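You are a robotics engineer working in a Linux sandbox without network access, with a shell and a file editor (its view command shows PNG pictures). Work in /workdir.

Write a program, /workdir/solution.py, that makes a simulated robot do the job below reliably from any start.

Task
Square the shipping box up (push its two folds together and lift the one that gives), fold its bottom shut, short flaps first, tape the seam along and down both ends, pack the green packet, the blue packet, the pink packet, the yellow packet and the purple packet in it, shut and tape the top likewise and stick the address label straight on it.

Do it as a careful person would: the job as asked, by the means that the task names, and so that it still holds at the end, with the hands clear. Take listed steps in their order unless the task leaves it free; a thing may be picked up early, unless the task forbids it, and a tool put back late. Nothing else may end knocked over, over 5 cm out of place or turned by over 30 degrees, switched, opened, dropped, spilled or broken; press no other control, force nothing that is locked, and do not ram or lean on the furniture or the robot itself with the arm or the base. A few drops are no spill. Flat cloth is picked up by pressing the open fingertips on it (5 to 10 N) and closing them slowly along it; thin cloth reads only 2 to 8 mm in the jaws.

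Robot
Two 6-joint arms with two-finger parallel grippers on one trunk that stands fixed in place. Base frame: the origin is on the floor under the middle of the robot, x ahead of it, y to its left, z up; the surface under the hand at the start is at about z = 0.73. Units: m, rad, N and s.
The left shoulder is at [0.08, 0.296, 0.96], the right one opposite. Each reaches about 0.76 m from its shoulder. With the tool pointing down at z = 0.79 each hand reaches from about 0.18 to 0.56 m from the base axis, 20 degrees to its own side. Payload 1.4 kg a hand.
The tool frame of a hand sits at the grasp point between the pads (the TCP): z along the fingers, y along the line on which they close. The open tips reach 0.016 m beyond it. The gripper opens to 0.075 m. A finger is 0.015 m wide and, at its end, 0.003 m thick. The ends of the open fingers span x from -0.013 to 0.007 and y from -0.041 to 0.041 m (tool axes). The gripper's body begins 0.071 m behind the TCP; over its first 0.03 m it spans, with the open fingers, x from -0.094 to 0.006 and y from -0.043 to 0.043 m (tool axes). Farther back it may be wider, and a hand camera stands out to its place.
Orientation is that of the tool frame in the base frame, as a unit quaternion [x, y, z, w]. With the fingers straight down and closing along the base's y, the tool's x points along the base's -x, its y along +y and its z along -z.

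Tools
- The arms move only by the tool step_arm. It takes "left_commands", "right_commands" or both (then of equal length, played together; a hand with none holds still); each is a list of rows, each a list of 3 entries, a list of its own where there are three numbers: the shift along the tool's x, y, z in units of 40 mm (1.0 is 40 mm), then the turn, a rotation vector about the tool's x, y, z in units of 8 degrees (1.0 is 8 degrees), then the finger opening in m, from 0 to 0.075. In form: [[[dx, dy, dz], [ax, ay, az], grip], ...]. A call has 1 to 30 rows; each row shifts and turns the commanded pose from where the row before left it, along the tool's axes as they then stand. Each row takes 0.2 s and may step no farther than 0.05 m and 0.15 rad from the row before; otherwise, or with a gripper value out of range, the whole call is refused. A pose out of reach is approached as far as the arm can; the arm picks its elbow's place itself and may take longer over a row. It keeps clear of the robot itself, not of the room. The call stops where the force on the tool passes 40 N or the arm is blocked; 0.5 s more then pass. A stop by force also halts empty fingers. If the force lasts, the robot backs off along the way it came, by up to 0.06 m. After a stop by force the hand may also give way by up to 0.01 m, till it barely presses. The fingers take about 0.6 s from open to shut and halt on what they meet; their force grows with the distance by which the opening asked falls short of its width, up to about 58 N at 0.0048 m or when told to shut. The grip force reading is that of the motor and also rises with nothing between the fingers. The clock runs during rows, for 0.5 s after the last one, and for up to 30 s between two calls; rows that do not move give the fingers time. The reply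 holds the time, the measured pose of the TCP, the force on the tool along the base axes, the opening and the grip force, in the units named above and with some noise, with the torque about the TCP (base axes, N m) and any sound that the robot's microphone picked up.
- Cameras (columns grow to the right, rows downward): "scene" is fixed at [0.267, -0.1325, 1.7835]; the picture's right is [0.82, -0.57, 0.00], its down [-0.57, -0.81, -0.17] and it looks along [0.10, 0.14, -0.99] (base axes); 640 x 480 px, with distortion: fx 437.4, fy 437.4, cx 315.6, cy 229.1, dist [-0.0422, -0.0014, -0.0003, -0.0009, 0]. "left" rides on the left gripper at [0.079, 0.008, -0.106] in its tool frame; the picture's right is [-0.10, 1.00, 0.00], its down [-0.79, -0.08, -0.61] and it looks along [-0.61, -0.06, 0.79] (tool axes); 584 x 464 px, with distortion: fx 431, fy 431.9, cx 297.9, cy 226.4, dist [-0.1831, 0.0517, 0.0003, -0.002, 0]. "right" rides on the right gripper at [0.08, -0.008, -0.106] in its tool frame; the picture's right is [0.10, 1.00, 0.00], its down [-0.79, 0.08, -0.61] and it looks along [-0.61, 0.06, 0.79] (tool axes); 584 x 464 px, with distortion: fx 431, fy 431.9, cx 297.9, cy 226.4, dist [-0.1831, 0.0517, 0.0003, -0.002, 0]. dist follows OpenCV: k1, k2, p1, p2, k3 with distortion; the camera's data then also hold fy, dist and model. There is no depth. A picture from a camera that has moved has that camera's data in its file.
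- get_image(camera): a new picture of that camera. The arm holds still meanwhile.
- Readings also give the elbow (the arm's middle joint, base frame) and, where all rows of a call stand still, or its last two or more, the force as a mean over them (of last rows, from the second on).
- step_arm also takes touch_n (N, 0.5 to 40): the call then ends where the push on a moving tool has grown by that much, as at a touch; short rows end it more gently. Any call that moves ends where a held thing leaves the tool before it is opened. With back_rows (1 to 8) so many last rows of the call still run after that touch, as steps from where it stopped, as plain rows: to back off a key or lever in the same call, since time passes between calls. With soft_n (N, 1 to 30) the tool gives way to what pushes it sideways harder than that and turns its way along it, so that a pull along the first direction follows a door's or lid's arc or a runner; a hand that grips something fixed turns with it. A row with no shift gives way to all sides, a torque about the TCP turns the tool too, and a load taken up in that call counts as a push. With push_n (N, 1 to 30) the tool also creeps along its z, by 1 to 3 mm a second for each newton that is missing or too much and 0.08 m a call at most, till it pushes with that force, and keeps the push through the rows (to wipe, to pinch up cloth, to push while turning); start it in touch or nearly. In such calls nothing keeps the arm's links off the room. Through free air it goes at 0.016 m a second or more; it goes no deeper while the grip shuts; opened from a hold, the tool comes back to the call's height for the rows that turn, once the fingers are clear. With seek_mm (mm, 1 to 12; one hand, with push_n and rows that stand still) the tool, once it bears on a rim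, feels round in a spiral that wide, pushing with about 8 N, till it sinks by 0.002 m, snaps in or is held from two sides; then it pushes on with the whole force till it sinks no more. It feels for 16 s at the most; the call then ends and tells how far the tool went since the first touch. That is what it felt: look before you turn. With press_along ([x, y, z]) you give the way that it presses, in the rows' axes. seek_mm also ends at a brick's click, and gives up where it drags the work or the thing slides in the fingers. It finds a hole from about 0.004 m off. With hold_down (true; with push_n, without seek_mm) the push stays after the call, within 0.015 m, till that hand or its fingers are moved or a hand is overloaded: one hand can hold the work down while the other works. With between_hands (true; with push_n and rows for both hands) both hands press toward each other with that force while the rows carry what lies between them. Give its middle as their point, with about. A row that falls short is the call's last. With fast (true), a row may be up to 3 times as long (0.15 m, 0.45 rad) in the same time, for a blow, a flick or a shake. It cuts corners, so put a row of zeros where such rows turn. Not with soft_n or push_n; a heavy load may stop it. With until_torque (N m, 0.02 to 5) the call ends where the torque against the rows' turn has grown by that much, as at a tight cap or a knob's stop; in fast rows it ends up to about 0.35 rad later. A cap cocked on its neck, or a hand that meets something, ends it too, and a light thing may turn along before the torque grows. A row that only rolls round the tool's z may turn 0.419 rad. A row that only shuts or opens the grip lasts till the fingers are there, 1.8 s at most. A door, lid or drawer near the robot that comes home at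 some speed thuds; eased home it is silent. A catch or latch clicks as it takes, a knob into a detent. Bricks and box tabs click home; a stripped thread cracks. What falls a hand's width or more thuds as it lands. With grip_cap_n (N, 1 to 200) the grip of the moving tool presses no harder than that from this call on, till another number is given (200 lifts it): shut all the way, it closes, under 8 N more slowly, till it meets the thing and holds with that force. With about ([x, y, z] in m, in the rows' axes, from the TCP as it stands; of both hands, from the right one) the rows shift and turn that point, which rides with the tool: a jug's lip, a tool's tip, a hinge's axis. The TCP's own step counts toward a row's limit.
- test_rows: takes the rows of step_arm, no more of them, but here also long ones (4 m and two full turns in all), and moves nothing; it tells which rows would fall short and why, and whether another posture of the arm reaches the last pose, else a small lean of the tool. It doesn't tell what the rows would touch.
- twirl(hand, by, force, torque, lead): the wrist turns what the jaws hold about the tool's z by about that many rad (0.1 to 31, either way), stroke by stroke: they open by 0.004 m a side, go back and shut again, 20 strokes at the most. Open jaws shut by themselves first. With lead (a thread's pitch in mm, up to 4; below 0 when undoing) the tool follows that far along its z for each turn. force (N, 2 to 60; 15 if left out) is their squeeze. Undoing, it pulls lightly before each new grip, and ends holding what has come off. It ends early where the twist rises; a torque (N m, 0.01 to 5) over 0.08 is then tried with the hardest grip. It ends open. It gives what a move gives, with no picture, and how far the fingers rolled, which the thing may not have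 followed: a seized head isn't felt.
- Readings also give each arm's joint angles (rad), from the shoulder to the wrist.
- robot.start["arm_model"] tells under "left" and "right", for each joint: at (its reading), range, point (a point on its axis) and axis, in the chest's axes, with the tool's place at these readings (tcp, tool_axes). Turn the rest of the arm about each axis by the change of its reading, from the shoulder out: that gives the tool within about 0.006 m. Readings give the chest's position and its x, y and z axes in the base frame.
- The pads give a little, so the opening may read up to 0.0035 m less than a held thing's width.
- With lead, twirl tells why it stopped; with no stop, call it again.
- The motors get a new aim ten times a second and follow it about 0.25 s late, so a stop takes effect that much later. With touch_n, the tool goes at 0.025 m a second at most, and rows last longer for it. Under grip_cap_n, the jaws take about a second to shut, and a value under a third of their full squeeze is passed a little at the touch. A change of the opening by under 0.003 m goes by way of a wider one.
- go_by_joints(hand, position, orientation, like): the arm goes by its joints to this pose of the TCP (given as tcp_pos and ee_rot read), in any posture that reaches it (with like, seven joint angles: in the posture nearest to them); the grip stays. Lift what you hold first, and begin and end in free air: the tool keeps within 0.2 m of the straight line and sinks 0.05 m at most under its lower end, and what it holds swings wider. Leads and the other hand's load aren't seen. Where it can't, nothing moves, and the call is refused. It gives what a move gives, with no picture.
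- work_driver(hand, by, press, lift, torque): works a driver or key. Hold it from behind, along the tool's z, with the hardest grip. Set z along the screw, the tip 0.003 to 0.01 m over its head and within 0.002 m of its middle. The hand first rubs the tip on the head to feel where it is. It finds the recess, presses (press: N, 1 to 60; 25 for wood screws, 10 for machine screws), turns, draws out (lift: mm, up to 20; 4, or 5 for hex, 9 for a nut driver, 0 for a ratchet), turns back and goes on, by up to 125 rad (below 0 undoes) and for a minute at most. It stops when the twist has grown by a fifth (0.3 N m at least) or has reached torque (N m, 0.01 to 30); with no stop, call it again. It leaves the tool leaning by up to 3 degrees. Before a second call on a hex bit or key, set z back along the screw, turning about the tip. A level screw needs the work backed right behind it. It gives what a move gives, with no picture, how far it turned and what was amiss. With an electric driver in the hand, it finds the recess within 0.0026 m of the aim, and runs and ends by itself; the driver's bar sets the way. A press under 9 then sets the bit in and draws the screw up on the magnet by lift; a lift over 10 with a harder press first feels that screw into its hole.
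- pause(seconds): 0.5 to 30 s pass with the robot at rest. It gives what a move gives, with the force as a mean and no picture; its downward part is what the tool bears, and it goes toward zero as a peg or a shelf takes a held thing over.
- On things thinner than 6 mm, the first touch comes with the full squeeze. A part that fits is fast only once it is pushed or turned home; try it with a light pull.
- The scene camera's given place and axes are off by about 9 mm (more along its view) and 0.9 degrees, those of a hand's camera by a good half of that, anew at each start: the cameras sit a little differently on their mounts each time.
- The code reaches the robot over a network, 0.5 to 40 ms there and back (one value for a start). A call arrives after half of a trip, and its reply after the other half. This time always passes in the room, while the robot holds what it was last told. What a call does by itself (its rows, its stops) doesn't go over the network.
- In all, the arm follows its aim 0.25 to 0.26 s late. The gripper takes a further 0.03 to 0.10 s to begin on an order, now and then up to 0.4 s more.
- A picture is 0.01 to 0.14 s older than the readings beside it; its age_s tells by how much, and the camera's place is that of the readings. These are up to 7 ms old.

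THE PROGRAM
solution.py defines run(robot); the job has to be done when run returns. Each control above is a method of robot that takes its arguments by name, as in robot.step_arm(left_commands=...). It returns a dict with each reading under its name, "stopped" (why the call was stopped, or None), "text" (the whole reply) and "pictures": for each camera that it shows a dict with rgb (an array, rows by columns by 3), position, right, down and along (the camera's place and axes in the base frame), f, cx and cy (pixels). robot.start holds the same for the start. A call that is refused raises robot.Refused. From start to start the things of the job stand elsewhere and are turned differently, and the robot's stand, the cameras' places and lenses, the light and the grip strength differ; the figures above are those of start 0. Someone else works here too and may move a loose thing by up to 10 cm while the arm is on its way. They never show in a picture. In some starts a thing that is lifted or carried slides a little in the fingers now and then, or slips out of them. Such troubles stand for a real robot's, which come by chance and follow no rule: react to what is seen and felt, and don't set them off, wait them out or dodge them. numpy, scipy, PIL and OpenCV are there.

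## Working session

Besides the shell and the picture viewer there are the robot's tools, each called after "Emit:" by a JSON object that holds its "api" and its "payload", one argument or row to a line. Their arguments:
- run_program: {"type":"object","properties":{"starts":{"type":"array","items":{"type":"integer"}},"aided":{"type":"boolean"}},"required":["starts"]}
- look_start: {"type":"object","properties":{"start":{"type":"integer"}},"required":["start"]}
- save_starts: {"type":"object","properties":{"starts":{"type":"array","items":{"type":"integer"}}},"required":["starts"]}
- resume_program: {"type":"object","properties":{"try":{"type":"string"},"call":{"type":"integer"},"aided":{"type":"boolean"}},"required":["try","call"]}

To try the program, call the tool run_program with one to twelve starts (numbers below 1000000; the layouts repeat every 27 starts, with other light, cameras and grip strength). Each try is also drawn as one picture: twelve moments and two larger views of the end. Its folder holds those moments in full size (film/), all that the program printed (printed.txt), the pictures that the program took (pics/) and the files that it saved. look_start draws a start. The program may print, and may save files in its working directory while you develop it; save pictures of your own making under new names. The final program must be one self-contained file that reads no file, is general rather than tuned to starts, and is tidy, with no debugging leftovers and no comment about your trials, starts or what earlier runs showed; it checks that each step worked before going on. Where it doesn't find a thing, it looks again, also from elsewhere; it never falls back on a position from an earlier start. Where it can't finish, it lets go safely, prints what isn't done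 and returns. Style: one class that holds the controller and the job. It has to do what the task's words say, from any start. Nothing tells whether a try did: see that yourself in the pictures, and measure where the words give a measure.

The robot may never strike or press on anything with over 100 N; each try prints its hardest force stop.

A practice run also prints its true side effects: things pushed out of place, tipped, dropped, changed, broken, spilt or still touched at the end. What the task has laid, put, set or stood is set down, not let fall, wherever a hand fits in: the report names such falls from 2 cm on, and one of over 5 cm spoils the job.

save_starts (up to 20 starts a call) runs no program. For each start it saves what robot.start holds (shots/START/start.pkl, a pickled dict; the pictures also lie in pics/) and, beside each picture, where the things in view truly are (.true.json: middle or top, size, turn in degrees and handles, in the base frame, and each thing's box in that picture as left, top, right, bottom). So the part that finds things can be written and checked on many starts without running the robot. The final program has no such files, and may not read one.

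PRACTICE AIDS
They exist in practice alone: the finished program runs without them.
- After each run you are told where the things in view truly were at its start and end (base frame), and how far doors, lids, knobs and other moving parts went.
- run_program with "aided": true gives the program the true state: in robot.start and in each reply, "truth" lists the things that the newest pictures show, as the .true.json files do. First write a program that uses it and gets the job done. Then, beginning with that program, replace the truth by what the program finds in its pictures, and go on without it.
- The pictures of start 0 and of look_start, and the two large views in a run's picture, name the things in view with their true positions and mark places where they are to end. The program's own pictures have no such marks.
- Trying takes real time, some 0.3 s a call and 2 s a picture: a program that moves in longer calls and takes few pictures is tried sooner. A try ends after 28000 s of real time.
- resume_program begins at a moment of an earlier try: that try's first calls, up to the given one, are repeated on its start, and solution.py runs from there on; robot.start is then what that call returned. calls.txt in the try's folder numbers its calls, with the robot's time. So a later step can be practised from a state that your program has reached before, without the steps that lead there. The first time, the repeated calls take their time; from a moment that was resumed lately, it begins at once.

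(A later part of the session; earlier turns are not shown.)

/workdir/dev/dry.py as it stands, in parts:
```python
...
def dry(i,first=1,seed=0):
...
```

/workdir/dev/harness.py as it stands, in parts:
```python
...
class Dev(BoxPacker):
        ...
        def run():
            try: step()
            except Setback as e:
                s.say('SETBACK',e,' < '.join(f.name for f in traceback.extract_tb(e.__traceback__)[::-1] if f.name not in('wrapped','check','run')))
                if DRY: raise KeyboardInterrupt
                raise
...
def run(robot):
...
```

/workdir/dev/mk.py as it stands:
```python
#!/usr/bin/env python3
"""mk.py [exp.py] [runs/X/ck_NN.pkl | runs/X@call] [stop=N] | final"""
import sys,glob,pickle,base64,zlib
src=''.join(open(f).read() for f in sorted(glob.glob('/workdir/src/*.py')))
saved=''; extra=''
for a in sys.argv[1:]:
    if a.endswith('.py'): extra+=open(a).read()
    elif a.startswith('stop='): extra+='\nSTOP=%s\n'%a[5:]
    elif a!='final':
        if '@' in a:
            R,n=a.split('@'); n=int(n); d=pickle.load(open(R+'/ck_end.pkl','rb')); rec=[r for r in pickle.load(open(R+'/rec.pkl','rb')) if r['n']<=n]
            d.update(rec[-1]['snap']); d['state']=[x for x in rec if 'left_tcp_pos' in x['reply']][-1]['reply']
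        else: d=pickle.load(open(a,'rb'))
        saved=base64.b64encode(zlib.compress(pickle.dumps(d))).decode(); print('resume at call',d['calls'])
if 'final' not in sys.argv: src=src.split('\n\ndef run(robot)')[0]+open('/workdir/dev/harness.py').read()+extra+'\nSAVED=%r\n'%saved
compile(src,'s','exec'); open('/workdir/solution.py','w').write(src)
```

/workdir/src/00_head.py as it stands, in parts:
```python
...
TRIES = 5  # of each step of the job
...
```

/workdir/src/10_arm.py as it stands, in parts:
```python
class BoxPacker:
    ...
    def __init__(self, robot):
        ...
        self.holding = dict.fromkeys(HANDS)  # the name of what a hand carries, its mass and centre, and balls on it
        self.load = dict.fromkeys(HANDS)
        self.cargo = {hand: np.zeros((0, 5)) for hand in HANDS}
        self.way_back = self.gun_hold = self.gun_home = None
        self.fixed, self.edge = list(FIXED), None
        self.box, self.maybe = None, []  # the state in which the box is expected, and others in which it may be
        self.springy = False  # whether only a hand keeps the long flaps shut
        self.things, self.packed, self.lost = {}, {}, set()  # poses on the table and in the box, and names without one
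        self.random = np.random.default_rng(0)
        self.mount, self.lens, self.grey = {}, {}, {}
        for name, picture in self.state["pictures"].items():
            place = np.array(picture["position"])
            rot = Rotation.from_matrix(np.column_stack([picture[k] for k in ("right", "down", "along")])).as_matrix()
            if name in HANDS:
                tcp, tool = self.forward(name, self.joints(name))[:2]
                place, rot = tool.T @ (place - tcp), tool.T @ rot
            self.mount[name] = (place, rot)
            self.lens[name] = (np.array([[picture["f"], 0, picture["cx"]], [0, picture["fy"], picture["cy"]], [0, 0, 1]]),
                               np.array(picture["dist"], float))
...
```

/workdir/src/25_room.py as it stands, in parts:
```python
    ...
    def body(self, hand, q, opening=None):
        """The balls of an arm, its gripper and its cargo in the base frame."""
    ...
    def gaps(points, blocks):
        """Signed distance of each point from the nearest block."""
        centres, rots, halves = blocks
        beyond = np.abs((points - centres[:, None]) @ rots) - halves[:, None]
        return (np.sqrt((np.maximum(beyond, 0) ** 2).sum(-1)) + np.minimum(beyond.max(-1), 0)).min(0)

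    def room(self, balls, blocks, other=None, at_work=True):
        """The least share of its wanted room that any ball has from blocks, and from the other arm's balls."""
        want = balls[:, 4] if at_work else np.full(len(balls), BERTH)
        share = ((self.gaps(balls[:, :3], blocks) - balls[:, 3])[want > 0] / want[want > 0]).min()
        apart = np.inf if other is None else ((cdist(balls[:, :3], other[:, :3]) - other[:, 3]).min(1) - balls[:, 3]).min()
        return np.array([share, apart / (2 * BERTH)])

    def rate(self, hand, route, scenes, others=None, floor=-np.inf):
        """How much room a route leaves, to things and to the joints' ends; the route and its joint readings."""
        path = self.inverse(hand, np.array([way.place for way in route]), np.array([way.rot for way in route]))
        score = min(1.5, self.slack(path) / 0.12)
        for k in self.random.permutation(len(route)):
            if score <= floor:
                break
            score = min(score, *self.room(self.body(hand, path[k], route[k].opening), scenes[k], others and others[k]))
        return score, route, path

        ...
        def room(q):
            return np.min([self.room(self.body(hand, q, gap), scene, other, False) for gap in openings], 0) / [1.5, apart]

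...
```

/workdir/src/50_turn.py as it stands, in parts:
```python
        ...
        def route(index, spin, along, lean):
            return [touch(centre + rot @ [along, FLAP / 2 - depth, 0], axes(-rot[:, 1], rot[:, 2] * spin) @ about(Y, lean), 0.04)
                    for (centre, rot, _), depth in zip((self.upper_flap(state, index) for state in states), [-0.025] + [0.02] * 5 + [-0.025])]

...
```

```bash
cd /workdir && grep -v "^#[0-9]*   " /tmp/dry/log9.txt | head -80; cat > /tmp/prof.py <<'E'
import sys,cProfile,pstats
sys.argv=['x']
__name__='m'
exec(open('/workdir/dev/dry.py').read())
STOP=3;TRIES=1
cProfile.run('dry(9)','/tmp/p.out')
pstats.Stats('/tmp/p.out').sort_stats('cumtime').print_stats(35)
E
python3 /tmp/prof.py 2>&1 | cut -c1-150 | tail -50
```

```text
#0 STEP 1 squaring the box t=0 cpu=0
#0 APPROACH take_gun gun left 1.00 [ 20.     0.48   0.   -30.  ]
#10 APPROACH slide_flat box left 1.00 [-0.03 -0.04 15.    0.    0.  ] right 1.00 [-0.03 -0.28 15.   20.    0.  ]
#18 APPROACH open_box box left 1.50  right 1.50 
#31 SPOT roll_box 0.98 [ 0.38  0.15 90.  ] room 3.56 {'right': 1.0, 'left': 0.98} 0.6s
#31 APPROACH roll_box box right 1.00 [ 0.  0. 20.] left 0.98 [103.22 -42.   -42.  ]
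#38 STEP 2 sealing the bottom t=96 cpu=11
#38 APPROACH fold_short box right 1.00 [167.39  15.75  69.01  35.82  25.25  37.92  -9.05   5.46] left 1.00 [142.92  28.44  50.4   51.83  18.37 -21.08  -9.69 -11.68]
#43 SPOT bring_box 0.77 [ 0.371  0.089 31.266] room 1.50 {'right': 0.85, 'left': 0.77, 'hold': 0.93} 39.6s
#43 APPROACH steer box right 1.00 [ -0.06 -38.11]
#51 APPROACH fold_long box right 0.85 [ 0.07 54.   48.09 62.09 10.01] left 0.77 [107.97 -17.67  54.88  59.51  10.12 -14.95  13.99 -15.55]
#57 APPROACH take_gun gun left 1.50 
#80 STEP 3 turning the box over t=217 cpu=80
#82 SPOT roll_box 1.00 [  0.39   0.16 107.  ] room 1.81 {'left': 1.0, 'right': 1.0} 1.3s
#82 APPROACH roll_box box left 1.00 [-97.56   7.96  32.33] right 1.00 [-14.14  27.17   9.44]
#89 SPOT roll_box 1.00 [  0.38   0.11 115.  ] room 1.78 {'right': 1.0, 'left': 1.0} 0.4s
#89 APPROACH roll_box box right 1.00 [ 65.37 -19.26  29.81] left 1.00 [-57.62 -21.05 -40.27]
#96 STEP 4 packing the green packet t=275 cpu=87
#96 SPOT bring_box 1.00 [ 0.35  0.09 80.  ] room 1.42 {'right': 1.0, 'left': 1.0} 0.9s
#96 APPROACH steer box left 1.00 [-0.01  5.32]
#103 APPROACH grasp green left 0.92 [-5.28  4.63 -4.22]
#115 STEP 5 packing the blue packet t=316 cpu=98
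#115 APPROACH grasp blue left 0.89 [-4.18  2.75 -7.89]
#125 STEP 6 packing the pink packet t=336 cpu=107
#125 APPROACH grasp pink left 0.85 [42.32  1.73 -1.12]
#135 STEP 7 packing the yellow packet t=357 cpu=114
#135 APPROACH drag yellow right 0.98 [  0.     0.   -62.57  32.27  33.43   8.29]
#139 APPROACH grasp yellow right 0.99 [-1.2   0.41  0.41]
#149 STEP 8 packing the purple packet t=393 cpu=130
#149 APPROACH grasp purple right 0.58 [-35.    -0.53   6.96]
#160 STEP 9 sealing the top t=423 cpu=142
#160 APPROACH fold_short box right 1.00 [183.18   1.29  52.11  40.52  24.75  -4.15   8.3   -5.6 ] left 1.00 [131.96  39.75  52.15  59.88  22.98   2.22 -12.27  -0.99]
#165 SPOT bring_box 0.78 [ 0.433  0.09  30.   ] room 1.31 {'right': 0.8, 'left': 0.78, 'hold': 0.98} 38.8s
#165 APPROACH steer box left 1.00 [-0.02  2.78]
#173 APPROACH fold_long box right 0.80 [ 0.08 52.5  43.28 55.   20.28] left 0.78 [137.15 -40.    48.42  45.63 -13.86 -24.75  38.21  14.96]
#179 APPROACH take_gun gun left 1.50 
#202 STEP 10 sticking the label t=544 cpu=201
#204 APPROACH take_label label right 1.00 [40.]
#208 APPROACH stick_label box right 1.00 [40.]
#230 STEP 11 putting the gun back t=614 cpu=204
#230 APPROACH take_gun gun left 1.00 [20.]
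#241 STEP 12 clearing the hands t=632 cpu=204
 9 step 3 217s cpu 88 low: 
Tue Dec 22 13:31:17 2026    /tmp/p.out

         19451703 function calls (19451105 primitive calls) in 88.114 seconds

   Ordered by: cumulative time
   List reduced from 455 to 35 due to restriction <35>

   ncalls  tottime  percall  cumtime  percall filename:lineno(function)
        1    0.000    0.000   88.188   88.188 {built-in method builtins.exec}
        1    0.000    0.000   88.188   88.188 <string>:1(<module>)
        1    0.000    0.000   88.188   88.188 <string>:26(dry)
        1    0.000    0.000   88.179   88.179 sol:1979(work)
        4    0.000    0.000   88.179   22.045 sol:2094(attempt)
        2    0.000    0.000   88.176   44.088 sol:1965(attempt)
        2    0.000    0.000   88.176   44.088 sol:2098(run)
        1    0.000    0.000   77.760   77.760 sol:1717(seal)
       64    0.980    0.015   69.958    1.093 sol:497(best_of)
       57    0.003    0.000   69.770    1.224 sol:522(choose)
        2    0.000    0.000   69.054   34.527 sol:1401(bring_box)
    12324    0.060    0.000   68.271    0.006 sol:525(<lambda>)
        6    0.000    0.000   65.373   10.895 sol:1721(<lambda>)
    12350    0.938    0.000   55.920    0.005 sol:478(rate)
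        6    0.001    0.000   55.856    9.309 sol:1504(plan_long)
    70029    6.453    0.000   48.232    0.001 sol:471(room)
        2    0.000    0.000   46.443   23.222 sol:2133(find_spot)
        2    0.001    0.000   46.385   23.193 sol:527(find_spot)
        8    0.001    0.000   46.056    5.757 sol:1454(plan_fold)
        4    0.000    0.000   45.344   11.336 sol:1415(routes)
    70157    9.674    0.000   29.206    0.000 sol:464(gaps)
   547061   21.341    0.000   21.341    0.000 {method 'reduce' of 'numpy.ufunc' objects}
    70216    3.900    0.000   17.403    0.000 sol:440(body)
       28    0.001    0.000   16.974    0.606 sol:613(travel)
       24    0.041    0.002   16.755    0.698 sol:553(find_way)
    15554    0.109    0.000   16.009    0.001 sol:558(room)
     1304    0.285    0.000   15.680    0.012 sol:574(free)
    70185    0.074    0.000   13.420    0.000 {method 'max' of 'numpy.ndarray' objects}
        7    0.000    0.000   11.134    1.591 sol:1674(plan_hold)
        8    0.000    0.000   10.898    1.362 sol:2129(approach)
        8    0.000    0.000   10.895    1.362 sol:627(approach)
        1    0.000    0.000   10.416   10.416 sol:1357(stand_on_top)
    61678    9.944    0.000    9.944    0.000 {built-in method scipy.spatial._distance_pybind.cdist_euclidean}
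```

```bash
cd /workdir && python3 - <<'E'
import re
p='src/25_room.py'; s=open(p).read()
s=s.replace("""        beyond = np.abs((points - centres[:, None]) @ rots) - halves[:, None]
        return (np.sqrt((np.maximum(beyond, 0) ** 2).sum(-1)) + np.minimum(beyond.max(-1), 0)).min(0)
""","""        normals = rots.transpose(2, 0, 1)
        beyond = np.abs(normals @ points.T - (normals * centres).sum(2, keepdims=True)) - halves.T[..., None]
        return (np.sqrt((np.maximum(beyond, 0) ** 2).sum(0)) + np.minimum(beyond.max(0), 0)).min(0)
""")
s=s.replace("""        for k in self.random.permutation(len(route)):
            if score <= floor:
                break
            score = min(score, *self.room(self.body(hand, path[k], route[k].opening), scenes[k], others and others[k]))
""","""        for k in np.argsort(self.roominess[:len(route)]):
            if score <= floor:
                break
            self.roominess[k] = self.room(self.body(hand, path[k], route[k].opening), scenes[k], others and others[k]).min()
            score = min(score, self.roominess[k])
""")
open(p,'w').write(s)
p='src/10_arm.py'; s=open(p).read()
s=s.replace("""        self.random = np.random.default_rng(0)
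""","""        self.random = np.random.default_rng(0)
        self.roominess = np.zeros(20)  # at the waypoints of the routes last rated; the tightest is looked at first
""")
open(p,'w').write(s)
E
python3 /tmp/prof.py 2>&1 | cut -c1-150 | tail -48
```

```text
 9 step 3 217s cpu 37 low: 
Tue Dec 22 13:32:08 2026    /tmp/p.out

         17030982 function calls (17030384 primitive calls) in 37.361 seconds

   Ordered by: cumulative time
   List reduced from 458 to 35 due to restriction <35>

   ncalls  tottime  percall  cumtime  percall filename:lineno(function)
        1    0.000    0.000   37.407   37.407 {built-in method builtins.exec}
        1    0.000    0.000   37.407   37.407 <string>:1(<module>)
        1    0.000    0.000   37.407   37.407 <string>:26(dry)
        1    0.000    0.000   37.401   37.401 sol:1982(work)
        4    0.000    0.000   37.401    9.350 sol:2097(attempt)
        2    0.000    0.000   37.398   18.699 sol:1968(attempt)
        2    0.000    0.000   37.398   18.699 sol:2101(run)
        1    0.000    0.000   32.914   32.914 sol:1720(seal)
       64    0.441    0.007   29.340    0.458 sol:500(best_of)
        2    0.000    0.000   29.011   14.506 sol:1404(bring_box)
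       57    0.001    0.000   28.065    0.492 sol:525(choose)
    12127    0.024    0.000   27.371    0.002 sol:528(<lambda>)
        6    0.000    0.000   25.869    4.312 sol:1724(<lambda>)
        6    0.001    0.000   20.617    3.436 sol:1507(plan_long)
    12256    0.243    0.000   19.334    0.002 sol:480(rate)
        2    0.000    0.000   19.086    9.543 sol:2136(find_spot)
        2    0.001    0.000   19.057    9.528 sol:530(find_spot)
        4    0.000    0.000   17.412    4.353 sol:1418(routes)
        8    0.001    0.000   16.137    2.017 sol:1457(plan_fold)
    51176    3.548    0.000   14.033    0.000 sol:473(room)
    51363    1.870    0.000    8.487    0.000 sol:441(body)
       29    0.001    0.000    7.278    0.251 sol:616(travel)
       24    0.023    0.001    7.098    0.296 sol:556(find_way)
    13356    0.067    0.000    6.707    0.001 sol:561(room)
     1054    0.165    0.000    6.614    0.006 sol:577(free)
        7    0.000    0.000    6.294    0.899 sol:1677(plan_hold)
     7629    0.701    0.000    5.291    0.001 sol:1463(route)
    44812    5.250    0.000    5.250    0.000 {built-in method scipy.spatial._distance_pybind.cdist_euclidean}
        8    0.000    0.000    4.981    0.623 sol:2132(approach)
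        8    0.000    0.000    4.978    0.622 sol:630(approach)
        1    0.000    0.000    4.484    4.484 sol:1360(stand_on_top)
   335616    0.633    0.000    4.091    0.000 sol:131(about)
    51819    2.814    0.000    3.825    0.000 sol:465(gaps)
    67057    1.943    0.000    3.732    0.000 sol:220(forward)
```

```bash
cd /workdir && python3 dev/mk.py stop=3 && (nohup python3 dev/dry.py half=0 > /tmp/dry0.txt 2>&1 &) ; (nohup python3 dev/dry.py half=1 > /tmp/dry1.txt 2>&1 &) ; (nohup sh -c 'sleep 200; top -b -n 1 | head -25' > /tmp/top.txt 2>&1 &)
```

```text
(no output)
```

Emit:
{"api": "run_program", "payload": {
  "starts": [9,0,3,14,17,22],
  "aided": true
}}

```text
start 9: the program ran to its end; ended at 81 s after 41 calls; force stops 0; side effects: none; picture: runs/053_start9/film.png
truly, at the start (base frame, m): shipping box middle [0.415, 0.185, 0.732], turned -90.0 degrees; green packet middle [0.61, 0.27, 0.746], turned -87.0 degrees; shipping box inside top [0.37, 0.185, 0.818], turned -90.0 degrees; blue packet middle [0.61, 0.15, 0.745], turned -92.0 degrees; pink packet middle [0.654, 0.033, 0.742], turned -7.0 degrees; yellow packet middle [0.651, -0.132, 0.744], turned -78.0 degrees; purple packet middle [0.391, -0.2, 0.742], turned 75.0 degrees; address label middle [0.48, -0.2, 0.805], turned -90.0 degrees; shipping box back bottom flap middle [0.321, 0.015, 0.742], turned to 0.0 degrees (shut 90.0, open 0.0); shipping box back wall middle [0.415, 0.015, 0.742], turned to 178.0 degrees (shut 90.0, open 0.0); shipping box left bottom flap middle [0.325, 0.22, 0.739], turned to 0.0 degrees (shut 90.0, open 0.0); shipping box back top flap middle [0.509, 0.015, 0.742], turned to 0.0 degrees (shut 90.0, open 0.0); label feeder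 middle [0.506, -0.2, 0.767], turned -90.0 degrees; shipping box front bottom flap middle [0.321, 0.185, 0.732], turned to 0.0 degrees (shut 90.0, open 0.0); shipping box left wall middle [0.415, 0.22, 0.739], turned to 2.0 degrees (shut 90.0, open 0.0); shipping box left top flap middle [0.505, 0.22, 0.739], turned to 0.0 degrees (shut 90.0, open 0.0)
truly, at the end (base frame, m): shipping box middle [0.415, 0.185, 0.732], turned -90.0 degrees; green packet middle [0.61, 0.27, 0.746], turned -87.0 degrees; shipping box inside top [0.37, 0.185, 0.818], turned -90.0 degrees; blue packet middle [0.61, 0.15, 0.745], turned -92.0 degrees; pink packet middle [0.654, 0.033, 0.742], turned -7.0 degrees; yellow packet middle [0.651, -0.132, 0.744], turned -78.0 degrees; purple packet middle [0.391, -0.2, 0.742], turned 75.0 degrees; address label middle [0.48, -0.2, 0.805], turned -90.0 degrees; shipping box left bottom flap middle [0.325, 0.22, 0.739], turned to 0.0 degrees (shut 90.0, open 0.0); red tape gun middle [0.474, 0.409, 0.759], turned 10.0 degrees; shipping box front bottom flap middle [0.321, 0.185, 0.732], turned to 0.0 degrees (shut 90.0, open 0.0); shipping box left wall middle [0.415, 0.22, 0.739], turned to 2.0 degrees (shut 90.0, open 0.0); label feeder middle [0.506, -0.2, 0.767], turned -90.0 degrees; shipping box left top flap middle [0.505, 0.22, 0.739], turned to 0.0 degrees (shut 90.0, open 0.0)
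truly, parts that move: shipping box back bottom flap turns from 90 (shut) to 0 (open) degrees: 0 at the start, 0 to 0 on the way, 0 at the end; shipping box back wall turns from 90 (shut) to 0 (open) degrees: 178 at the start, 178 to 178 on the way, 178 at the end; shipping box left bottom flap turns from 90 (shut) to 0 (open) degrees: 0 at the start, 0 to 0 on the way, 0 at the end; shipping box back top flap turns from 90 (shut) to 0 (open) degrees: 0 at the start, 0 to 0 on the way, 0 at the end; shipping box front bottom flap turns from 90 (shut) to 0 (open) degrees: 0 at the start, 0 to 0 on the way, 0 at the end; shipping box left wall turns from 90 (shut) to 0 (open) degrees: 2 at the start, 2 to 2 on the way, 2 at the end; shipping box left top flap turns from 90 (shut) to 0 (open) degrees: 0 at the start, 0 to 0 on the way, 0 at the end; shipping box front top flap turns from 90 (shut) to 0 (open) degrees: 0 at the start, 0 to 0 on the way, 0 at the end
n.py", line 1362, in stand_on_top
    self.square()
    ~~~~~~~~~~~^^
  File "solution.py", line 1296, in square
    self.take_stock()
    ~~~~~~~~~~~~~~~^^
  File "solution.py", line 2126, in take_stock
    BoxPacker.take_stock(s,name)
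    ~~~~~~~~~~~~~~~~~~~~^^^^^^^^
  File "solution.py", line 1150, in take_stock
    if self.survey(name, views, 0.0)[0] > (0.6 if count == 0 else 0.3):
       ~~~~~~~~~~~^^^^^^^^^^^^^^^^^^
  File "solution.py", line 1141, in survey
    return seen, [name] * moved + [other for other in others if self.follow(other, views[:1], 0.015)[1] and other not in self.lost]
                 ~~~~~~~^~~~~~~
TypeError: can't multiply sequence by non-int of type 'numpy.bool'

start 0: the program ran to its end; ended at 80 s after 41 calls; force stops 0; side effects: none; picture: runs/053_start0/film.png
truly, at the start (base frame, m): shipping box middle [0.424, 0.229, 0.732], turned -87.0 degrees; green packet middle [0.629, 0.3, 0.746], turned 128.0 degrees; shipping box inside top [0.38, 0.227, 0.818], turned -87.0 degrees; blue packet middle [0.65, 0.19, 0.745], turned -1.0 degrees; pink packet middle [0.623, 0.09, 0.742], turned -56.0 degrees; yellow packet middle [0.648, -0.028, 0.744], turned 73.0 degrees; purple packet middle [0.332, -0.142, 0.742], turned -152.0 degrees; address label middle [0.465, -0.124, 0.805], turned -85.0 degrees; shipping box left bottom flap middle [0.333, 0.26, 0.739], turned to 0.0 degrees (shut 90.0, open 0.0); red rag middle [0.505, -0.588, 0.747]; shipping box front bottom flap middle [0.331, 0.224, 0.732], turned to 0.0 degrees (shut 90.0, open 0.0); shipping box left wall middle [0.423, 0.264, 0.739], turned to 2.0 degrees (shut 90.0, open 0.0); shipping box back bottom flap middle [0.339, 0.055, 0.742], turned to 0.0 degrees (shut 90.0, open 0.0); shipping box left top flap middle [0.512, 0.269, 0.739], turned to 0.0 degrees (shut 90.0, open 0.0); shipping box front top flap middle [0.518, 0.234, 0.732], turned to 0.0 degrees (shut 90.0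, open 0.0); shipping box back wall middle [0.433, 0.059, 0.742], turned to 178.0 degrees (shut 90.0, open 0.0)
truly, at the end (base frame, m): shipping box middle [0.424, 0.229, 0.732], turned -87.0 degrees; green packet middle [0.629, 0.3, 0.746], turned 128.0 degrees; shipping box inside top [0.38, 0.227, 0.818], turned -87.0 degrees; blue packet middle [0.65, 0.19, 0.745], turned -1.0 degrees; pink packet middle [0.623, 0.09, 0.742], turned -56.0 degrees; yellow packet middle [0.648, -0.028, 0.744], turned 73.0 degrees; purple packet middle [0.332, -0.142, 0.742], turned -152.0 degrees; address label middle [0.465, -0.124, 0.805], turned -85.0 degrees; shipping box left bottom flap middle [0.333, 0.26, 0.739], turned to 0.0 degrees (shut 90.0, open 0.0); tub's lid middle [0.04, 0.698, 1.048], turned 90.0 degrees; small tub middle [0.04, 0.698, 1.0], turned 90.0 degrees; shipping box front bottom flap middle [0.331, 0.224, 0.732], turned to 0.0 degrees (shut 90.0, open 0.0); shipping box left wall middle [0.423, 0.264, 0.739], turned to 2.0 degrees (shut 90.0, open 0.0); red tape gun middle [0.457, 0.504, 0.759], turned 10.0 degrees; shipping box left top flap middle [0.512, 0.269, 0.739], turned to 0.0 degrees (shut 90.0, open 0.0); red rag middle [0.505, -0.588, 0.747]
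truly, parts that move: shipping box left bottom flap turns from 90 (shut) to 0 (open) degrees: 0 at the start, 0 to 0 on the way, 0 at the end; shipping box front bottom flap turns from 90 (shut) to 0 (open) degrees: 0 at the start, 0 to 0 on the way, 0 at the end; shipping box left wall turns from 90 (shut) to 0 (open) degrees: 2 at the start, 2 to 2 on the way, 2 at the end; shipping box back bottom flap turns from 90 (shut) to 0 (open) degrees: 0 at the start, 0 to 0 on the way, 0 at the end; shipping box left top flap turns from 90 (shut) to 0 (open) degrees: 0 at the start, 0 to 0 on the way, 0 at the end; shipping box front top flap turns from 90 (shut) to 0 (open) degrees: 0 at the start, 0 to 0 on the way, 0 at the end; shipping box back wall turns from 90 (shut) to 0 (open) degrees: 178 at the start, 178 to 178 on the way, 178 at the end; shipping box back top flap turns from 90 (shut) to 0 (open) degrees: 0 at the start, 0 to 0 on the way, 0 at the end
n.py", line 1362, in stand_on_top
    self.square()
    ~~~~~~~~~~~^^
  File "solution.py", line 1296, in square
    self.take_stock()
    ~~~~~~~~~~~~~~~^^
  File "solution.py", line 2126, in take_stock
    BoxPacker.take_stock(s,name)
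    ~~~~~~~~~~~~~~~~~~~~^^^^^^^^
  File "solution.py", line 1150, in take_stock
    if self.survey(name, views, 0.0)[0] > (0.6 if count == 0 else 0.3):
       ~~~~~~~~~~~^^^^^^^^^^^^^^^^^^
  File "solution.py", line 1141, in survey
    return seen, [name] * moved + [other for other in others if self.follow(other, views[:1], 0.015)[1] and other not in self.lost]
                 ~~~~~~~^~~~~~~
TypeError: can't multiply sequence by non-int of type 'numpy.bool'

start 3: the program ran to its end; ended at 83 s after 41 calls; force stops 0; side effects: none; picture: runs/053_start3/film.png
truly, at the start (base frame, m): shipping box middle [0.415, 0.235, 0.732], turned -90.0 degrees; green packet middle [0.61, 0.32, 0.746], turned -87.0 degrees; shipping box inside top [0.37, 0.235, 0.818], turned -90.0 degrees; blue packet middle [0.61, 0.2, 0.745], turned -92.0 degrees; pink packet middle [0.637, 0.057, 0.742], turned 10.0 degrees; yellow packet middle [0.623, -0.127, 0.744], turned -37.0 degrees; purple packet middle [0.359, -0.153, 0.742], turned -110.0 degrees; address label middle [0.48, -0.15, 0.805], turned -90.0 degrees; shipping box left bottom flap middle [0.325, 0.27, 0.739], turned to 0.0 degrees (shut 90.0, open 0.0); shipping box front bottom flap middle [0.321, 0.235, 0.732], turned to 0.0 degrees (shut 90.0, open 0.0); shipping box left wall middle [0.415, 0.27, 0.739], turned to 2.0 degrees (shut 90.0, open 0.0); red rag middle [0.505, -0.588, 0.747]; shipping box left top flap middle [0.505, 0.27, 0.739], turned to 0.0 degrees (shut 90.0, open 0.0); shipping box front top flap middle [0.509, 0.235, 0.732], turned to 0.0 degrees (shut 90.0, open 0.0); shipping box back bottom flap middle [0.321, 0.065, 0.742], turned to 0.0 degrees (shut 90.0,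 open 0.0); shipping box back wall middle [0.415, 0.065, 0.742], turned to 178.0 degrees (shut 90.0, open 0.0)
truly, at the end (base frame, m): shipping box middle [0.415, 0.235, 0.732], turned -90.0 degrees; green packet middle [0.61, 0.32, 0.746], turned -87.0 degrees; shipping box inside top [0.37, 0.235, 0.818], turned -90.0 degrees; blue packet middle [0.61, 0.2, 0.745], turned -92.0 degrees; pink packet middle [0.637, 0.057, 0.742], turned 10.0 degrees; yellow packet middle [0.623, -0.127, 0.744], turned -37.0 degrees; purple packet middle [0.359, -0.153, 0.742], turned -110.0 degrees; address label middle [0.48, -0.15, 0.805], turned -90.0 degrees; shipping box left bottom flap middle [0.325, 0.27, 0.739], turned to 0.0 degrees (shut 90.0, open 0.0); shipping box front bottom flap middle [0.321, 0.235, 0.732], turned to 0.0 degrees (shut 90.0, open 0.0); shipping box left wall middle [0.415, 0.27, 0.739], turned to 2.0 degrees (shut 90.0, open 0.0); small tub middle [0.04, 0.698, 1.0], turned 90.0 degrees; red tape gun middle [0.474, 0.459, 0.759], turned 10.0 degrees; shipping box left top flap middle [0.505, 0.27, 0.739], turned to 0.0 degrees (shut 90.0, open 0.0); red rag middle [0.505, -0.588, 0.747]; shipping box front top flap middle [0.509, 0.235, 0.732], turned to 0.0 degrees (shut 90.0, open 0.0)
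truly, parts that move: shipping box left bottom flap turns from 90 (shut) to 0 (open) degrees: 0 at the start, 0 to 0 on the way, 0 at the end; shipping box front bottom flap turns from 90 (shut) to 0 (open) degrees: 0 at the start, 0 to 0 on the way, 0 at the end; shipping box left wall turns from 90 (shut) to 0 (open) degrees: 2 at the start, 2 to 2 on the way, 2 at the end; shipping box left top flap turns from 90 (shut) to 0 (open) degrees: 0 at the start, 0 to 0 on the way, 0 at the end; shipping box front top flap turns from 90 (shut) to 0 (open) degrees: 0 at the start, 0 to 0 on the way, 0 at the end; shipping box back bottom flap turns from 90 (shut) to 0 (open) degrees: 0 at the start, 0 to 0 on the way, 0 at the end; shipping box back wall turns from 90 (shut) to 0 (open) degrees: 178 at the start, 178 to 178 on the way, 178 at the end; shipping box back top flap turns from 90 (shut) to 0 (open) degrees: 0 at the start, 0 to 0 on the way, 0 at the end
n.py", line 1362, in stand_on_top
    self.square()
    ~~~~~~~~~~~^^
  File "solution.py", line 1296, in square
    self.take_stock()
    ~~~~~~~~~~~~~~~^^
  File "solution.py", line 2126, in take_stock
    BoxPacker.take_stock(s,name)
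    ~~~~~~~~~~~~~~~~~~~~^^^^^^^^
  File "solution.py", line 1150, in take_stock
    if self.survey(name, views, 0.0)[0] > (0.6 if count == 0 else 0.3):
       ~~~~~~~~~~~^^^^^^^^^^^^^^^^^^
  File "solution.py", line 1141, in survey
    return seen, [name] * moved + [other for other in others if self.follow(other, views[:1], 0.015)[1] and other not in self.lost]
                 ~~~~~~~^~~~~~~
TypeError: can't multiply sequence by non-int of type 'numpy.bool'

start 14: the program ran to its end; ended at 83 s after 41 calls; force stops 0; side effects: none; picture: runs/053_start14/film.png
truly, at the start (base frame, m): shipping box middle [0.354, 0.183, 0.732], turned -72.0 degrees; green packet middle [0.623, 0.262, 0.746], turned -87.0 degrees; shipping box inside top [0.311, 0.169, 0.818], turned -72.0 degrees; blue packet middle [0.589, 0.13, 0.745], turned -75.0 degrees; pink packet middle [0.64, -0.029, 0.742], turned 82.0 degrees; yellow packet middle [0.651, -0.133, 0.744], turned 69.0 degrees; purple packet middle [0.366, -0.186, 0.742], turned -109.0 degrees; address label middle [0.49, -0.17, 0.805], turned -102.0 degrees; shipping box left wall middle [0.343, 0.217, 0.739], turned to 2.0 degrees (shut 90.0, open 0.0); shipping box left bottom flap middle [0.257, 0.189, 0.739], turned to 0.0 degrees (shut 90.0, open 0.0); shipping box front bottom flap middle [0.264, 0.154, 0.732], turned to 0.0 degrees (shut 90.0, open 0.0); shipping box left top flap middle [0.428, 0.244, 0.739], turned to 0.0 degrees (shut 90.0, open 0.0); shipping box front top flap middle [0.443, 0.212, 0.732], turned to 0.0 degrees (shut 90.0, open 0.0); shipping box back wall middle [0.406, 0.022, 0.742], turned to 178.0 degrees (shut 90.0, open 0.0); shipping box back bottom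 flap middle [0.317, -0.007, 0.742], turned to 0.0 degrees (shut 90.0, open 0.0); shipping box back top flap middle [0.495, 0.05, 0.742], turned to 0.0 degrees (shut 90.0, open 0.0)
truly, at the end (base frame, m): green packet middle [0.623, 0.262, 0.746], turned -87.0 degrees; shipping box inside top [0.311, 0.169, 0.818], turned -72.0 degrees; blue packet middle [0.589, 0.13, 0.745], turned -75.0 degrees; pink packet middle [0.64, -0.029, 0.742], turned 82.0 degrees; yellow packet middle [0.651, -0.133, 0.744], turned 69.0 degrees; purple packet middle [0.366, -0.186, 0.742], turned -109.0 degrees; address label middle [0.49, -0.17, 0.805], turned -102.0 degrees; red tape gun middle [0.466, 0.446, 0.759], turned 12.0 degrees; shipping box left wall middle [0.343, 0.217, 0.739], turned to 2.0 degrees (shut 90.0, open 0.0); shipping box left bottom flap middle [0.257, 0.189, 0.739], turned to 0.0 degrees (shut 90.0, open 0.0); shipping box left top flap middle [0.428, 0.244, 0.739], turned to 0.0 degrees (shut 90.0, open 0.0); shipping box front bottom flap middle [0.264, 0.154, 0.732], turned to 0.0 degrees (shut 90.0, open 0.0); shipping box front top flap middle [0.443, 0.212, 0.732], turned to 0.0 degrees (shut 90.0, open 0.0)
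truly, parts that move: shipping box left wall turns from 90 (shut) to 0 (open) degrees: 2 at the start, 2 to 2 on the way, 2 at the end; shipping box left bottom flap turns from 90 (shut) to 0 (open) degrees: 0 at the start, 0 to 0 on the way, 0 at the end; shipping box front bottom flap turns from 90 (shut) to 0 (open) degrees: 0 at the start, 0 to 0 on the way, 0 at the end; shipping box left top flap turns from 90 (shut) to 0 (open) degrees: 0 at the start, 0 to 0 on the way, 0 at the end; shipping box front top flap turns from 90 (shut) to 0 (open) degrees: 0 at the start, 0 to 0 on the way, 0 at the end; shipping box back wall turns from 90 (shut) to 0 (open) degrees: 178 at the start, 178 to 178 on the way, 178 at the end; shipping box back bottom flap turns from 90 (shut) to 0 (open) degrees: 0 at the start, 0 to 0 on the way, 0 at the end; shipping box back top flap turns from 90 (shut) to 0 (open) degrees: 0 at the start, 0 to 0 on the way, 0 at the end
n.py", line 1362, in stand_on_top
    self.square()
    ~~~~~~~~~~~^^
  File "solution.py", line 1296, in square
    self.take_stock()
    ~~~~~~~~~~~~~~~^^
  File "solution.py", line 2126, in take_stock
    BoxPacker.take_stock(s,name)
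    ~~~~~~~~~~~~~~~~~~~~^^^^^^^^
  File "solution.py", line 1150, in take_stock
    if self.survey(name, views, 0.0)[0] > (0.6 if count == 0 else 0.3):
       ~~~~~~~~~~~^^^^^^^^^^^^^^^^^^
  File "solution.py", line 1141, in survey
    return seen, [name] * moved + [other for other in others if self.follow(other, views[:1], 0.015)[1] and other not in self.lost]
                 ~~~~~~~^~~~~~~
TypeError: can't multiply sequence by non-int of type 'numpy.bool'

start 17: the program ran to its end; ended at 78 s after 41 calls; force stops 0; side effects: none; picture: runs/053_start17/film.png
truly, at the start (base frame, m): shipping box middle [0.467, 0.214, 0.732], turned -103.0 degrees; green packet middle [0.677, 0.261, 0.746], turned 17.0 degrees; shipping box inside top [0.424, 0.224, 0.818], turned -103.0 degrees; blue packet middle [0.694, 0.149, 0.745], turned -117.0 degrees; pink packet middle [0.646, 0.041, 0.742], turned -80.0 degrees; yellow packet middle [0.668, -0.068, 0.744], turned -148.0 degrees; purple packet middle [0.394, -0.186, 0.742], turned 33.0 degrees; address label middle [0.507, -0.175, 0.805], turned -81.0 degrees; shipping box left bottom flap middle [0.387, 0.268, 0.739], turned to 0.0 degrees (shut 90.0, open 0.0); shipping box front bottom flap middle [0.376, 0.234, 0.732], turned to 0.0 degrees (shut 90.0, open 0.0); shipping box left wall middle [0.475, 0.248, 0.739], turned to 2.0 degrees (shut 90.0, open 0.0); shipping box back bottom flap middle [0.338, 0.069, 0.742], turned to 0.0 degrees (shut 90.0, open 0.0); red rag middle [0.555, -0.638, 0.747]; shipping box right bottom flap middle [0.335, 0.034, 0.735], turned to -0.0 degrees (shut 90.0, open 0.0); shipping box back wall middle [0.43, 0.048, 0.742], turned to 178.0 degrees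 (shut 90.0, open 0.0); shipping box left top flap middle [0.563, 0.229, 0.739], turned to 0.0 degrees (shut 90.0, open 0.0)
truly, at the end (base frame, m): shipping box middle [0.467, 0.214, 0.732], turned -103.0 degrees; green packet middle [0.677, 0.261, 0.746], turned 17.0 degrees; shipping box inside top [0.424, 0.224, 0.818], turned -103.0 degrees; blue packet middle [0.694, 0.149, 0.745], turned -117.0 degrees; pink packet middle [0.646, 0.041, 0.742], turned -80.0 degrees; yellow packet middle [0.668, -0.068, 0.744], turned -148.0 degrees; purple packet middle [0.394, -0.186, 0.742], turned 33.0 degrees; address label middle [0.507, -0.175, 0.805], turned -81.0 degrees; small tub middle [0.09, 0.648, 1.0], turned 90.0 degrees; shipping box left bottom flap middle [0.387, 0.268, 0.739], turned to 0.0 degrees (shut 90.0, open 0.0); shipping box front bottom flap middle [0.376, 0.234, 0.732], turned to 0.0 degrees (shut 90.0, open 0.0); shipping box left wall middle [0.475, 0.248, 0.739], turned to 2.0 degrees (shut 90.0, open 0.0)
truly, parts that move: shipping box left bottom flap turns from 90 (shut) to 0 (open) degrees: 0 at the start, 0 to 0 on the way, 0 at the end; shipping box front bottom flap turns from 90 (shut) to 0 (open) degrees: 0 at the start, 0 to 0 on the way, 0 at the end; shipping box left wall turns from 90 (shut) to 0 (open) degrees: 2 at the start, 2 to 2 on the way, 2 at the end; shipping box back bottom flap turns from 90 (shut) to 0 (open) degrees: 0 at the start, 0 to 0 on the way, 0 at the end; shipping box right bottom flap turns from 90 (shut) to 0 (open) degrees: -0 at the start, -0 to -0 on the way, -0 at the end; shipping box back wall turns from 90 (shut) to 0 (open) degrees: 178 at the start, 178 to 178 on the way, 178 at the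 end; shipping box left top flap turns from 90 (shut) to 0 (open) degrees: 0 at the start, 0 to 0 on the way, 0 at the end; shipping box front top flap turns from 90 (shut) to 0 (open) degrees: 0 at the start, 0 to 0 on the way, 0 at the end
n.py", line 1362, in stand_on_top
    self.square()
    ~~~~~~~~~~~^^
  File "solution.py", line 1296, in square
    self.take_stock()
    ~~~~~~~~~~~~~~~^^
  File "solution.py", line 2126, in take_stock
    BoxPacker.take_stock(s,name)
    ~~~~~~~~~~~~~~~~~~~~^^^^^^^^
  File "solution.py", line 1150, in take_stock
    if self.survey(name, views, 0.0)[0] > (0.6 if count == 0 else 0.3):
       ~~~~~~~~~~~^^^^^^^^^^^^^^^^^^
  File "solution.py", line 1141, in survey
    return seen, [name] * moved + [other for other in others if self.follow(other, views[:1], 0.015)[1] and other not in self.lost]
                 ~~~~~~~^~~~~~~
TypeError: can't multiply sequence by non-int of type 'numpy.bool'

start 22: the program ran to its end; ended at 80 s after 41 calls; force stops 0; side effects: none; picture: runs/053_start22/film.png
truly, at the start (base frame, m): shipping box middle [0.411, 0.156, 0.732], turned -83.0 degrees; green packet middle [0.679, 0.279, 0.746], turned -82.0 degrees; shipping box inside top [0.367, 0.151, 0.818], turned -83.0 degrees; blue packet middle [0.686, 0.167, 0.745], turned -100.0 degrees; pink packet middle [0.671, 0.071, 0.742], turned -2.0 degrees; yellow packet middle [0.703, -0.078, 0.744], turned 161.0 degrees; purple packet middle [0.421, -0.203, 0.742], turned -27.0 degrees; address label middle [0.523, -0.191, 0.805], turned -96.0 degrees; shipping box left bottom flap middle [0.318, 0.18, 0.739], turned to 0.0 degrees (shut 90.0, open 0.0); shipping box front bottom flap middle [0.318, 0.145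, 0.732], turned to 0.0 degrees (shut 90.0, open 0.0); shipping box left wall middle [0.407, 0.191, 0.739], turned to 2.0 degrees (shut 90.0, open 0.0); red rag middle [0.555, -0.638, 0.747]; shipping box back bottom flap middle [0.339, -0.024, 0.742], turned to 0.0 degrees (shut 90.0, open 0.0); shipping box left top flap middle [0.496, 0.202, 0.739], turned to 0.0 degrees (shut 90.0, open 0.0); shipping box back wall middle [0.432, -0.012, 0.742], turned to 178.0 degrees (shut 90.0, open 0.0); shipping box front top flap middle [0.505, 0.168, 0.732], turned to 0.0 degrees (shut 90.0, open 0.0)
truly, at the end (base frame, m): shipping box middle [0.411, 0.156, 0.732], turned -83.0 degrees; green packet middle [0.679, 0.279, 0.746], turned -82.0 degrees; shipping box inside top [0.367, 0.151, 0.818], turned -83.0 degrees; blue packet middle [0.686, 0.167, 0.745], turned -100.0 degrees; pink packet middle [0.671, 0.071, 0.742], turned -2.0 degrees; yellow packet middle [0.703, -0.078, 0.744], turned 161.0 degrees; purple packet middle [0.421, -0.203, 0.742], turned -27.0 degrees; address label middle [0.523, -0.191, 0.805], turned -96.0 degrees; small tub middle [0.09, 0.648, 1.0], turned 90.0 degrees; shipping box left bottom flap middle [0.318, 0.18, 0.739], turned to 0.0 degrees (shut 90.0, open 0.0); shipping box left wall middle [0.407, 0.191, 0.739], turned to 2.0 degrees (shut 90.0, open 0.0); shipping box front bottom flap middle [0.318, 0.145, 0.732], turned to 0.0 degrees (shut 90.0, open 0.0)
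truly, parts that move: shipping box left bottom flap turns from 90 (shut) to 0 (open) degrees: 0 at the start, 0 to 0 on the way, 0 at the end; shipping box front bottom flap turns from 90 (shut) to 0 (open) degrees: 0 at the start, 0 to 0 on the way, 0 at the end; shipping box left wall turns from 90 (shut) to 0 (open) degrees: 2 at the start, 2 to 2 on the way, 2 at the end; shipping box back bottom flap turns from 90 (shut) to 0 (open) degrees: 0 at the start, 0 to 0 on the way, 0 at the end; shipping box left top flap turns from 90 (shut) to 0 (open) degrees: 0 at the start, 0 to 0 on the way, 0 at the end; shipping box back wall turns from 90 (shut) to 0 (open) degrees: 178 at the start, 178 to 178 on the way, 178 at the end; shipping box front top flap turns from 90 (shut) to 0 (open) degrees: 0 at the start, 0 to 0 on the way, 0 at the end; shipping box back top flap turns from 90 (shut) to 0 (open) degrees: 0 at the start, 0 to 0 on the way, 0 at the end
n.py", line 1362, in stand_on_top
    self.square()
    ~~~~~~~~~~~^^
  File "solution.py", line 1296, in square
    self.take_stock()
    ~~~~~~~~~~~~~~~^^
  File "solution.py", line 2126, in take_stock
    BoxPacker.take_stock(s,name)
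    ~~~~~~~~~~~~~~~~~~~~^^^^^^^^
  File "solution.py", line 1150, in take_stock
    if self.survey(name, views, 0.0)[0] > (0.6 if count == 0 else 0.3):
       ~~~~~~~~~~~^^^^^^^^^^^^^^^^^^
  File "solution.py", line 1141, in survey
    return seen, [name] * moved + [other for other in others if self.follow(other, views[:1], 0.015)[1] and other not in self.lost]
                 ~~~~~~~^~~~~~~
TypeError: can't multiply sequence by non-int of type 'numpy.bool'
```

```bash
cd /workdir; head -14 /tmp/top.txt; cat /tmp/dry0.txt /tmp/dry1.txt; for s in 9 0 3 14 17 22; do grep -E "edge|frame yaw|SETBACK|END" runs/053_start$s/log.txt; done; grep see runs/053_start14/log.txt
```

```text
top - 13:35:41 up  1:26,  0 users,  load average: 3.81, 1.74, 0.89
Tasks: 106 total, 7 running, 99 sleep, 0 d-sleep, 0 stopped, 0 zombie
%Cpu(s): 91.7 us,  5.0 sy,  0.0 ni,  0.0 id,  0.0 wa,  0.0 hi,  0.0 si,  3.3 st 
MiB Mem :   3984.8 total,   2763.5 free,   1053.9 used,    392.4 buff/cache     
MiB Swap:      0.0 total,      0.0 free,      0.0 used.   2930.9 avail Mem 

  PID USER      PR  NI    VIRT    RES    SHR S  %CPU  %MEM     TIME+ COMMAND
 3658 agent     20   0  535092 164084  52720 R  53.8   4.0   0:06.08 python3.13
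 3642 agent     20   0  502724 130436  51604 R  34.6   3.2   0:03.82 python3.13
 3652 agent     20   0  537656 166560  52688 R  34.6   4.1   0:06.24 python3.13
 3633 agent     20   0  501664 130436  52476 R  30.7   3.2   0:07.17 python3.13
 3609 agent     20   0  395088  90340  46704 R  26.9   2.2   3:00.77 python3.13
 3611 agent     20   0  399064  91976  46616 R  11.5   2.3   3:00.32 python3.13
    1 root      10 -10   74064  19840  10204 S   3.8   0.5   0:22.56 process_a+
 0 step 13 616s cpu 118 low: 
 1 step 13 626s cpu 127 low: 
#40 edge 0.236 leaflet [0.701 0.11  0.729] box [0.411 0.103 0.736] 1 {'label': [0.48, -0.2], 'gun': [0.47, 0.41], 'green': [0.6, 0.27], 'blue': [0.6, 0.15], 'pink': [0.65, 0.04], 'yellow': [0.65, -0.13], 'purple': [0.39, -0.2]}
#40 frame yaw -0.4 errors [1.  1.5 1.4 0.9 0.7 1.  1.3]
#41 END t=54 cpu=28
#40 edge 0.233 leaflet [0.724 0.095 0.729] box [0.422 0.156 0.736] 5 {'label': [0.47, -0.11], 'gun': [0.44, 0.52], 'green': [0.62, 0.32], 'blue': [0.64, 0.21], 'pink': [0.62, 0.11], 'yellow': [0.65, -0.01], 'purple': [0.33, -0.13]}
#40 frame yaw -1.5 errors [0.6 1.2 0.5 0.8 0.5 0.5 1. ]
#41 END t=53 cpu=28
#40 edge 0.233 leaflet [0.698 0.179 0.729] box [0.408 0.154 0.736] 1 {'label': [0.48, -0.14], 'gun': [0.47, 0.46], 'green': [0.6, 0.33], 'blue': [0.6, 0.21], 'pink': [0.63, 0.06], 'yellow': [0.62, -0.12], 'purple': [0.36, -0.15]}
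#40 frame yaw -0.4 errors [0.8 2.3 1.1 0.5 0.5 1.5 1. ]
#41 END t=53 cpu=35
#40 edge 0.254 leaflet [0.718 0.158 0.729] box [0.392 0.09  0.736] 16 {'label': [0.49, -0.19], 'gun': [0.49, 0.43], 'green': [0.64, 0.24], 'blue': [0.6, 0.11], 'pink': [0.65, -0.05], 'yellow': [0.66, -0.15], 'purple': [0.37, -0.2]}
#40 frame yaw 1.8 errors [0.6 0.9 1.5 0.6 0.1 0.3 1.6]
#41 END t=53 cpu=32
#40 edge 0.275 leaflet [0.748 0.057 0.729] box [0.436 0.137 0.736] -12 {'label': [0.5, -0.17], 'gun': [0.58, 0.44], 'green': [0.66, 0.27], 'blue': [0.68, 0.16], 'pink': [0.63, 0.05], 'yellow': [0.66, -0.06], 'purple': [0.39, -0.18]}
#40 frame yaw -0.7 errors [0.2 0.3 0.2 0.8 0.8 0.6 0.8]
#41 END t=53 cpu=26
#40 edge 0.293 leaflet [0.782 0.094 0.729] box [0.426 0.07  0.736] 7 {'label': [0.52, -0.19], 'gun': [0.61, 0.44], 'green': [0.68, 0.27], 'blue': [0.69, 0.16], 'pink': [0.67, 0.07], 'yellow': [0.71, -0.08], 'purple': [0.42, -0.2]}
#40 frame yaw 0.6 errors [0.2 1.1 0.8 0.2 0.4 0.8 0.3]
#41 END t=52 cpu=29
#40     see label 1 1.0 SURE merit 2.69 seen 1.00 off [  -5. -385.    0.] 
#40     see label 19 0.01 SURE merit 2.59 seen 1.00 off [ 1. -0.  0.] 
#40     see gun 1 1.0 SURE merit 2.64 seen 1.00 off [ -9. 230.   0.] 
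#40     see gun 19 0.01 SURE merit 2.50 seen 1.00 off [1. 2. 0.] 
#40     see green 1 1.0 SURE merit 2.44 seen 1.00 off [143.  44.   0.] 
#40     see green 19 0.01 SURE merit 2.41 seen 1.00 off [-0.  1.  0.] 
#40     see blue 1 1.0 SURE merit 2.40 seen 1.00 off [103. -88.   0.] 
#40     see blue 19 0.01 SURE merit 2.44 seen 1.00 off [0. 0. 0.] 
#40     see pink 1 1.0 SURE merit 2.52 seen 1.00 off [ 150. -248.    0.] 
#40     see pink 19 0.01 SURE merit 2.53 seen 1.00 off [-0. -0.  0.] 
#40     see yellow 1 1.0 SURE merit 2.48 seen 1.00 off [ 159. -353.    0.] 
#40     see yellow 19 0.01 SURE merit 2.41 seen 1.00 off [-0. -0.  0.] 
#40     see purple 1 1.0 SURE merit 2.21 seen 1.00 off [-129. -398.    0.] 
#40     see purple 19 0.01 SURE merit 2.35 seen 1.00 off [ 0. -0.  0.] 
#41     see box 1 0.01 SURE merit 2.87 seen 1.00 off [ 0. -1.  0.] err [-0. -2.  1.] rot[-1. -0.  0.] skew 2/2
    return seen, [name] * moved + [other for other in others if self.follow(other, views[:1], 0.015)[1] and other not in self.lost]
```

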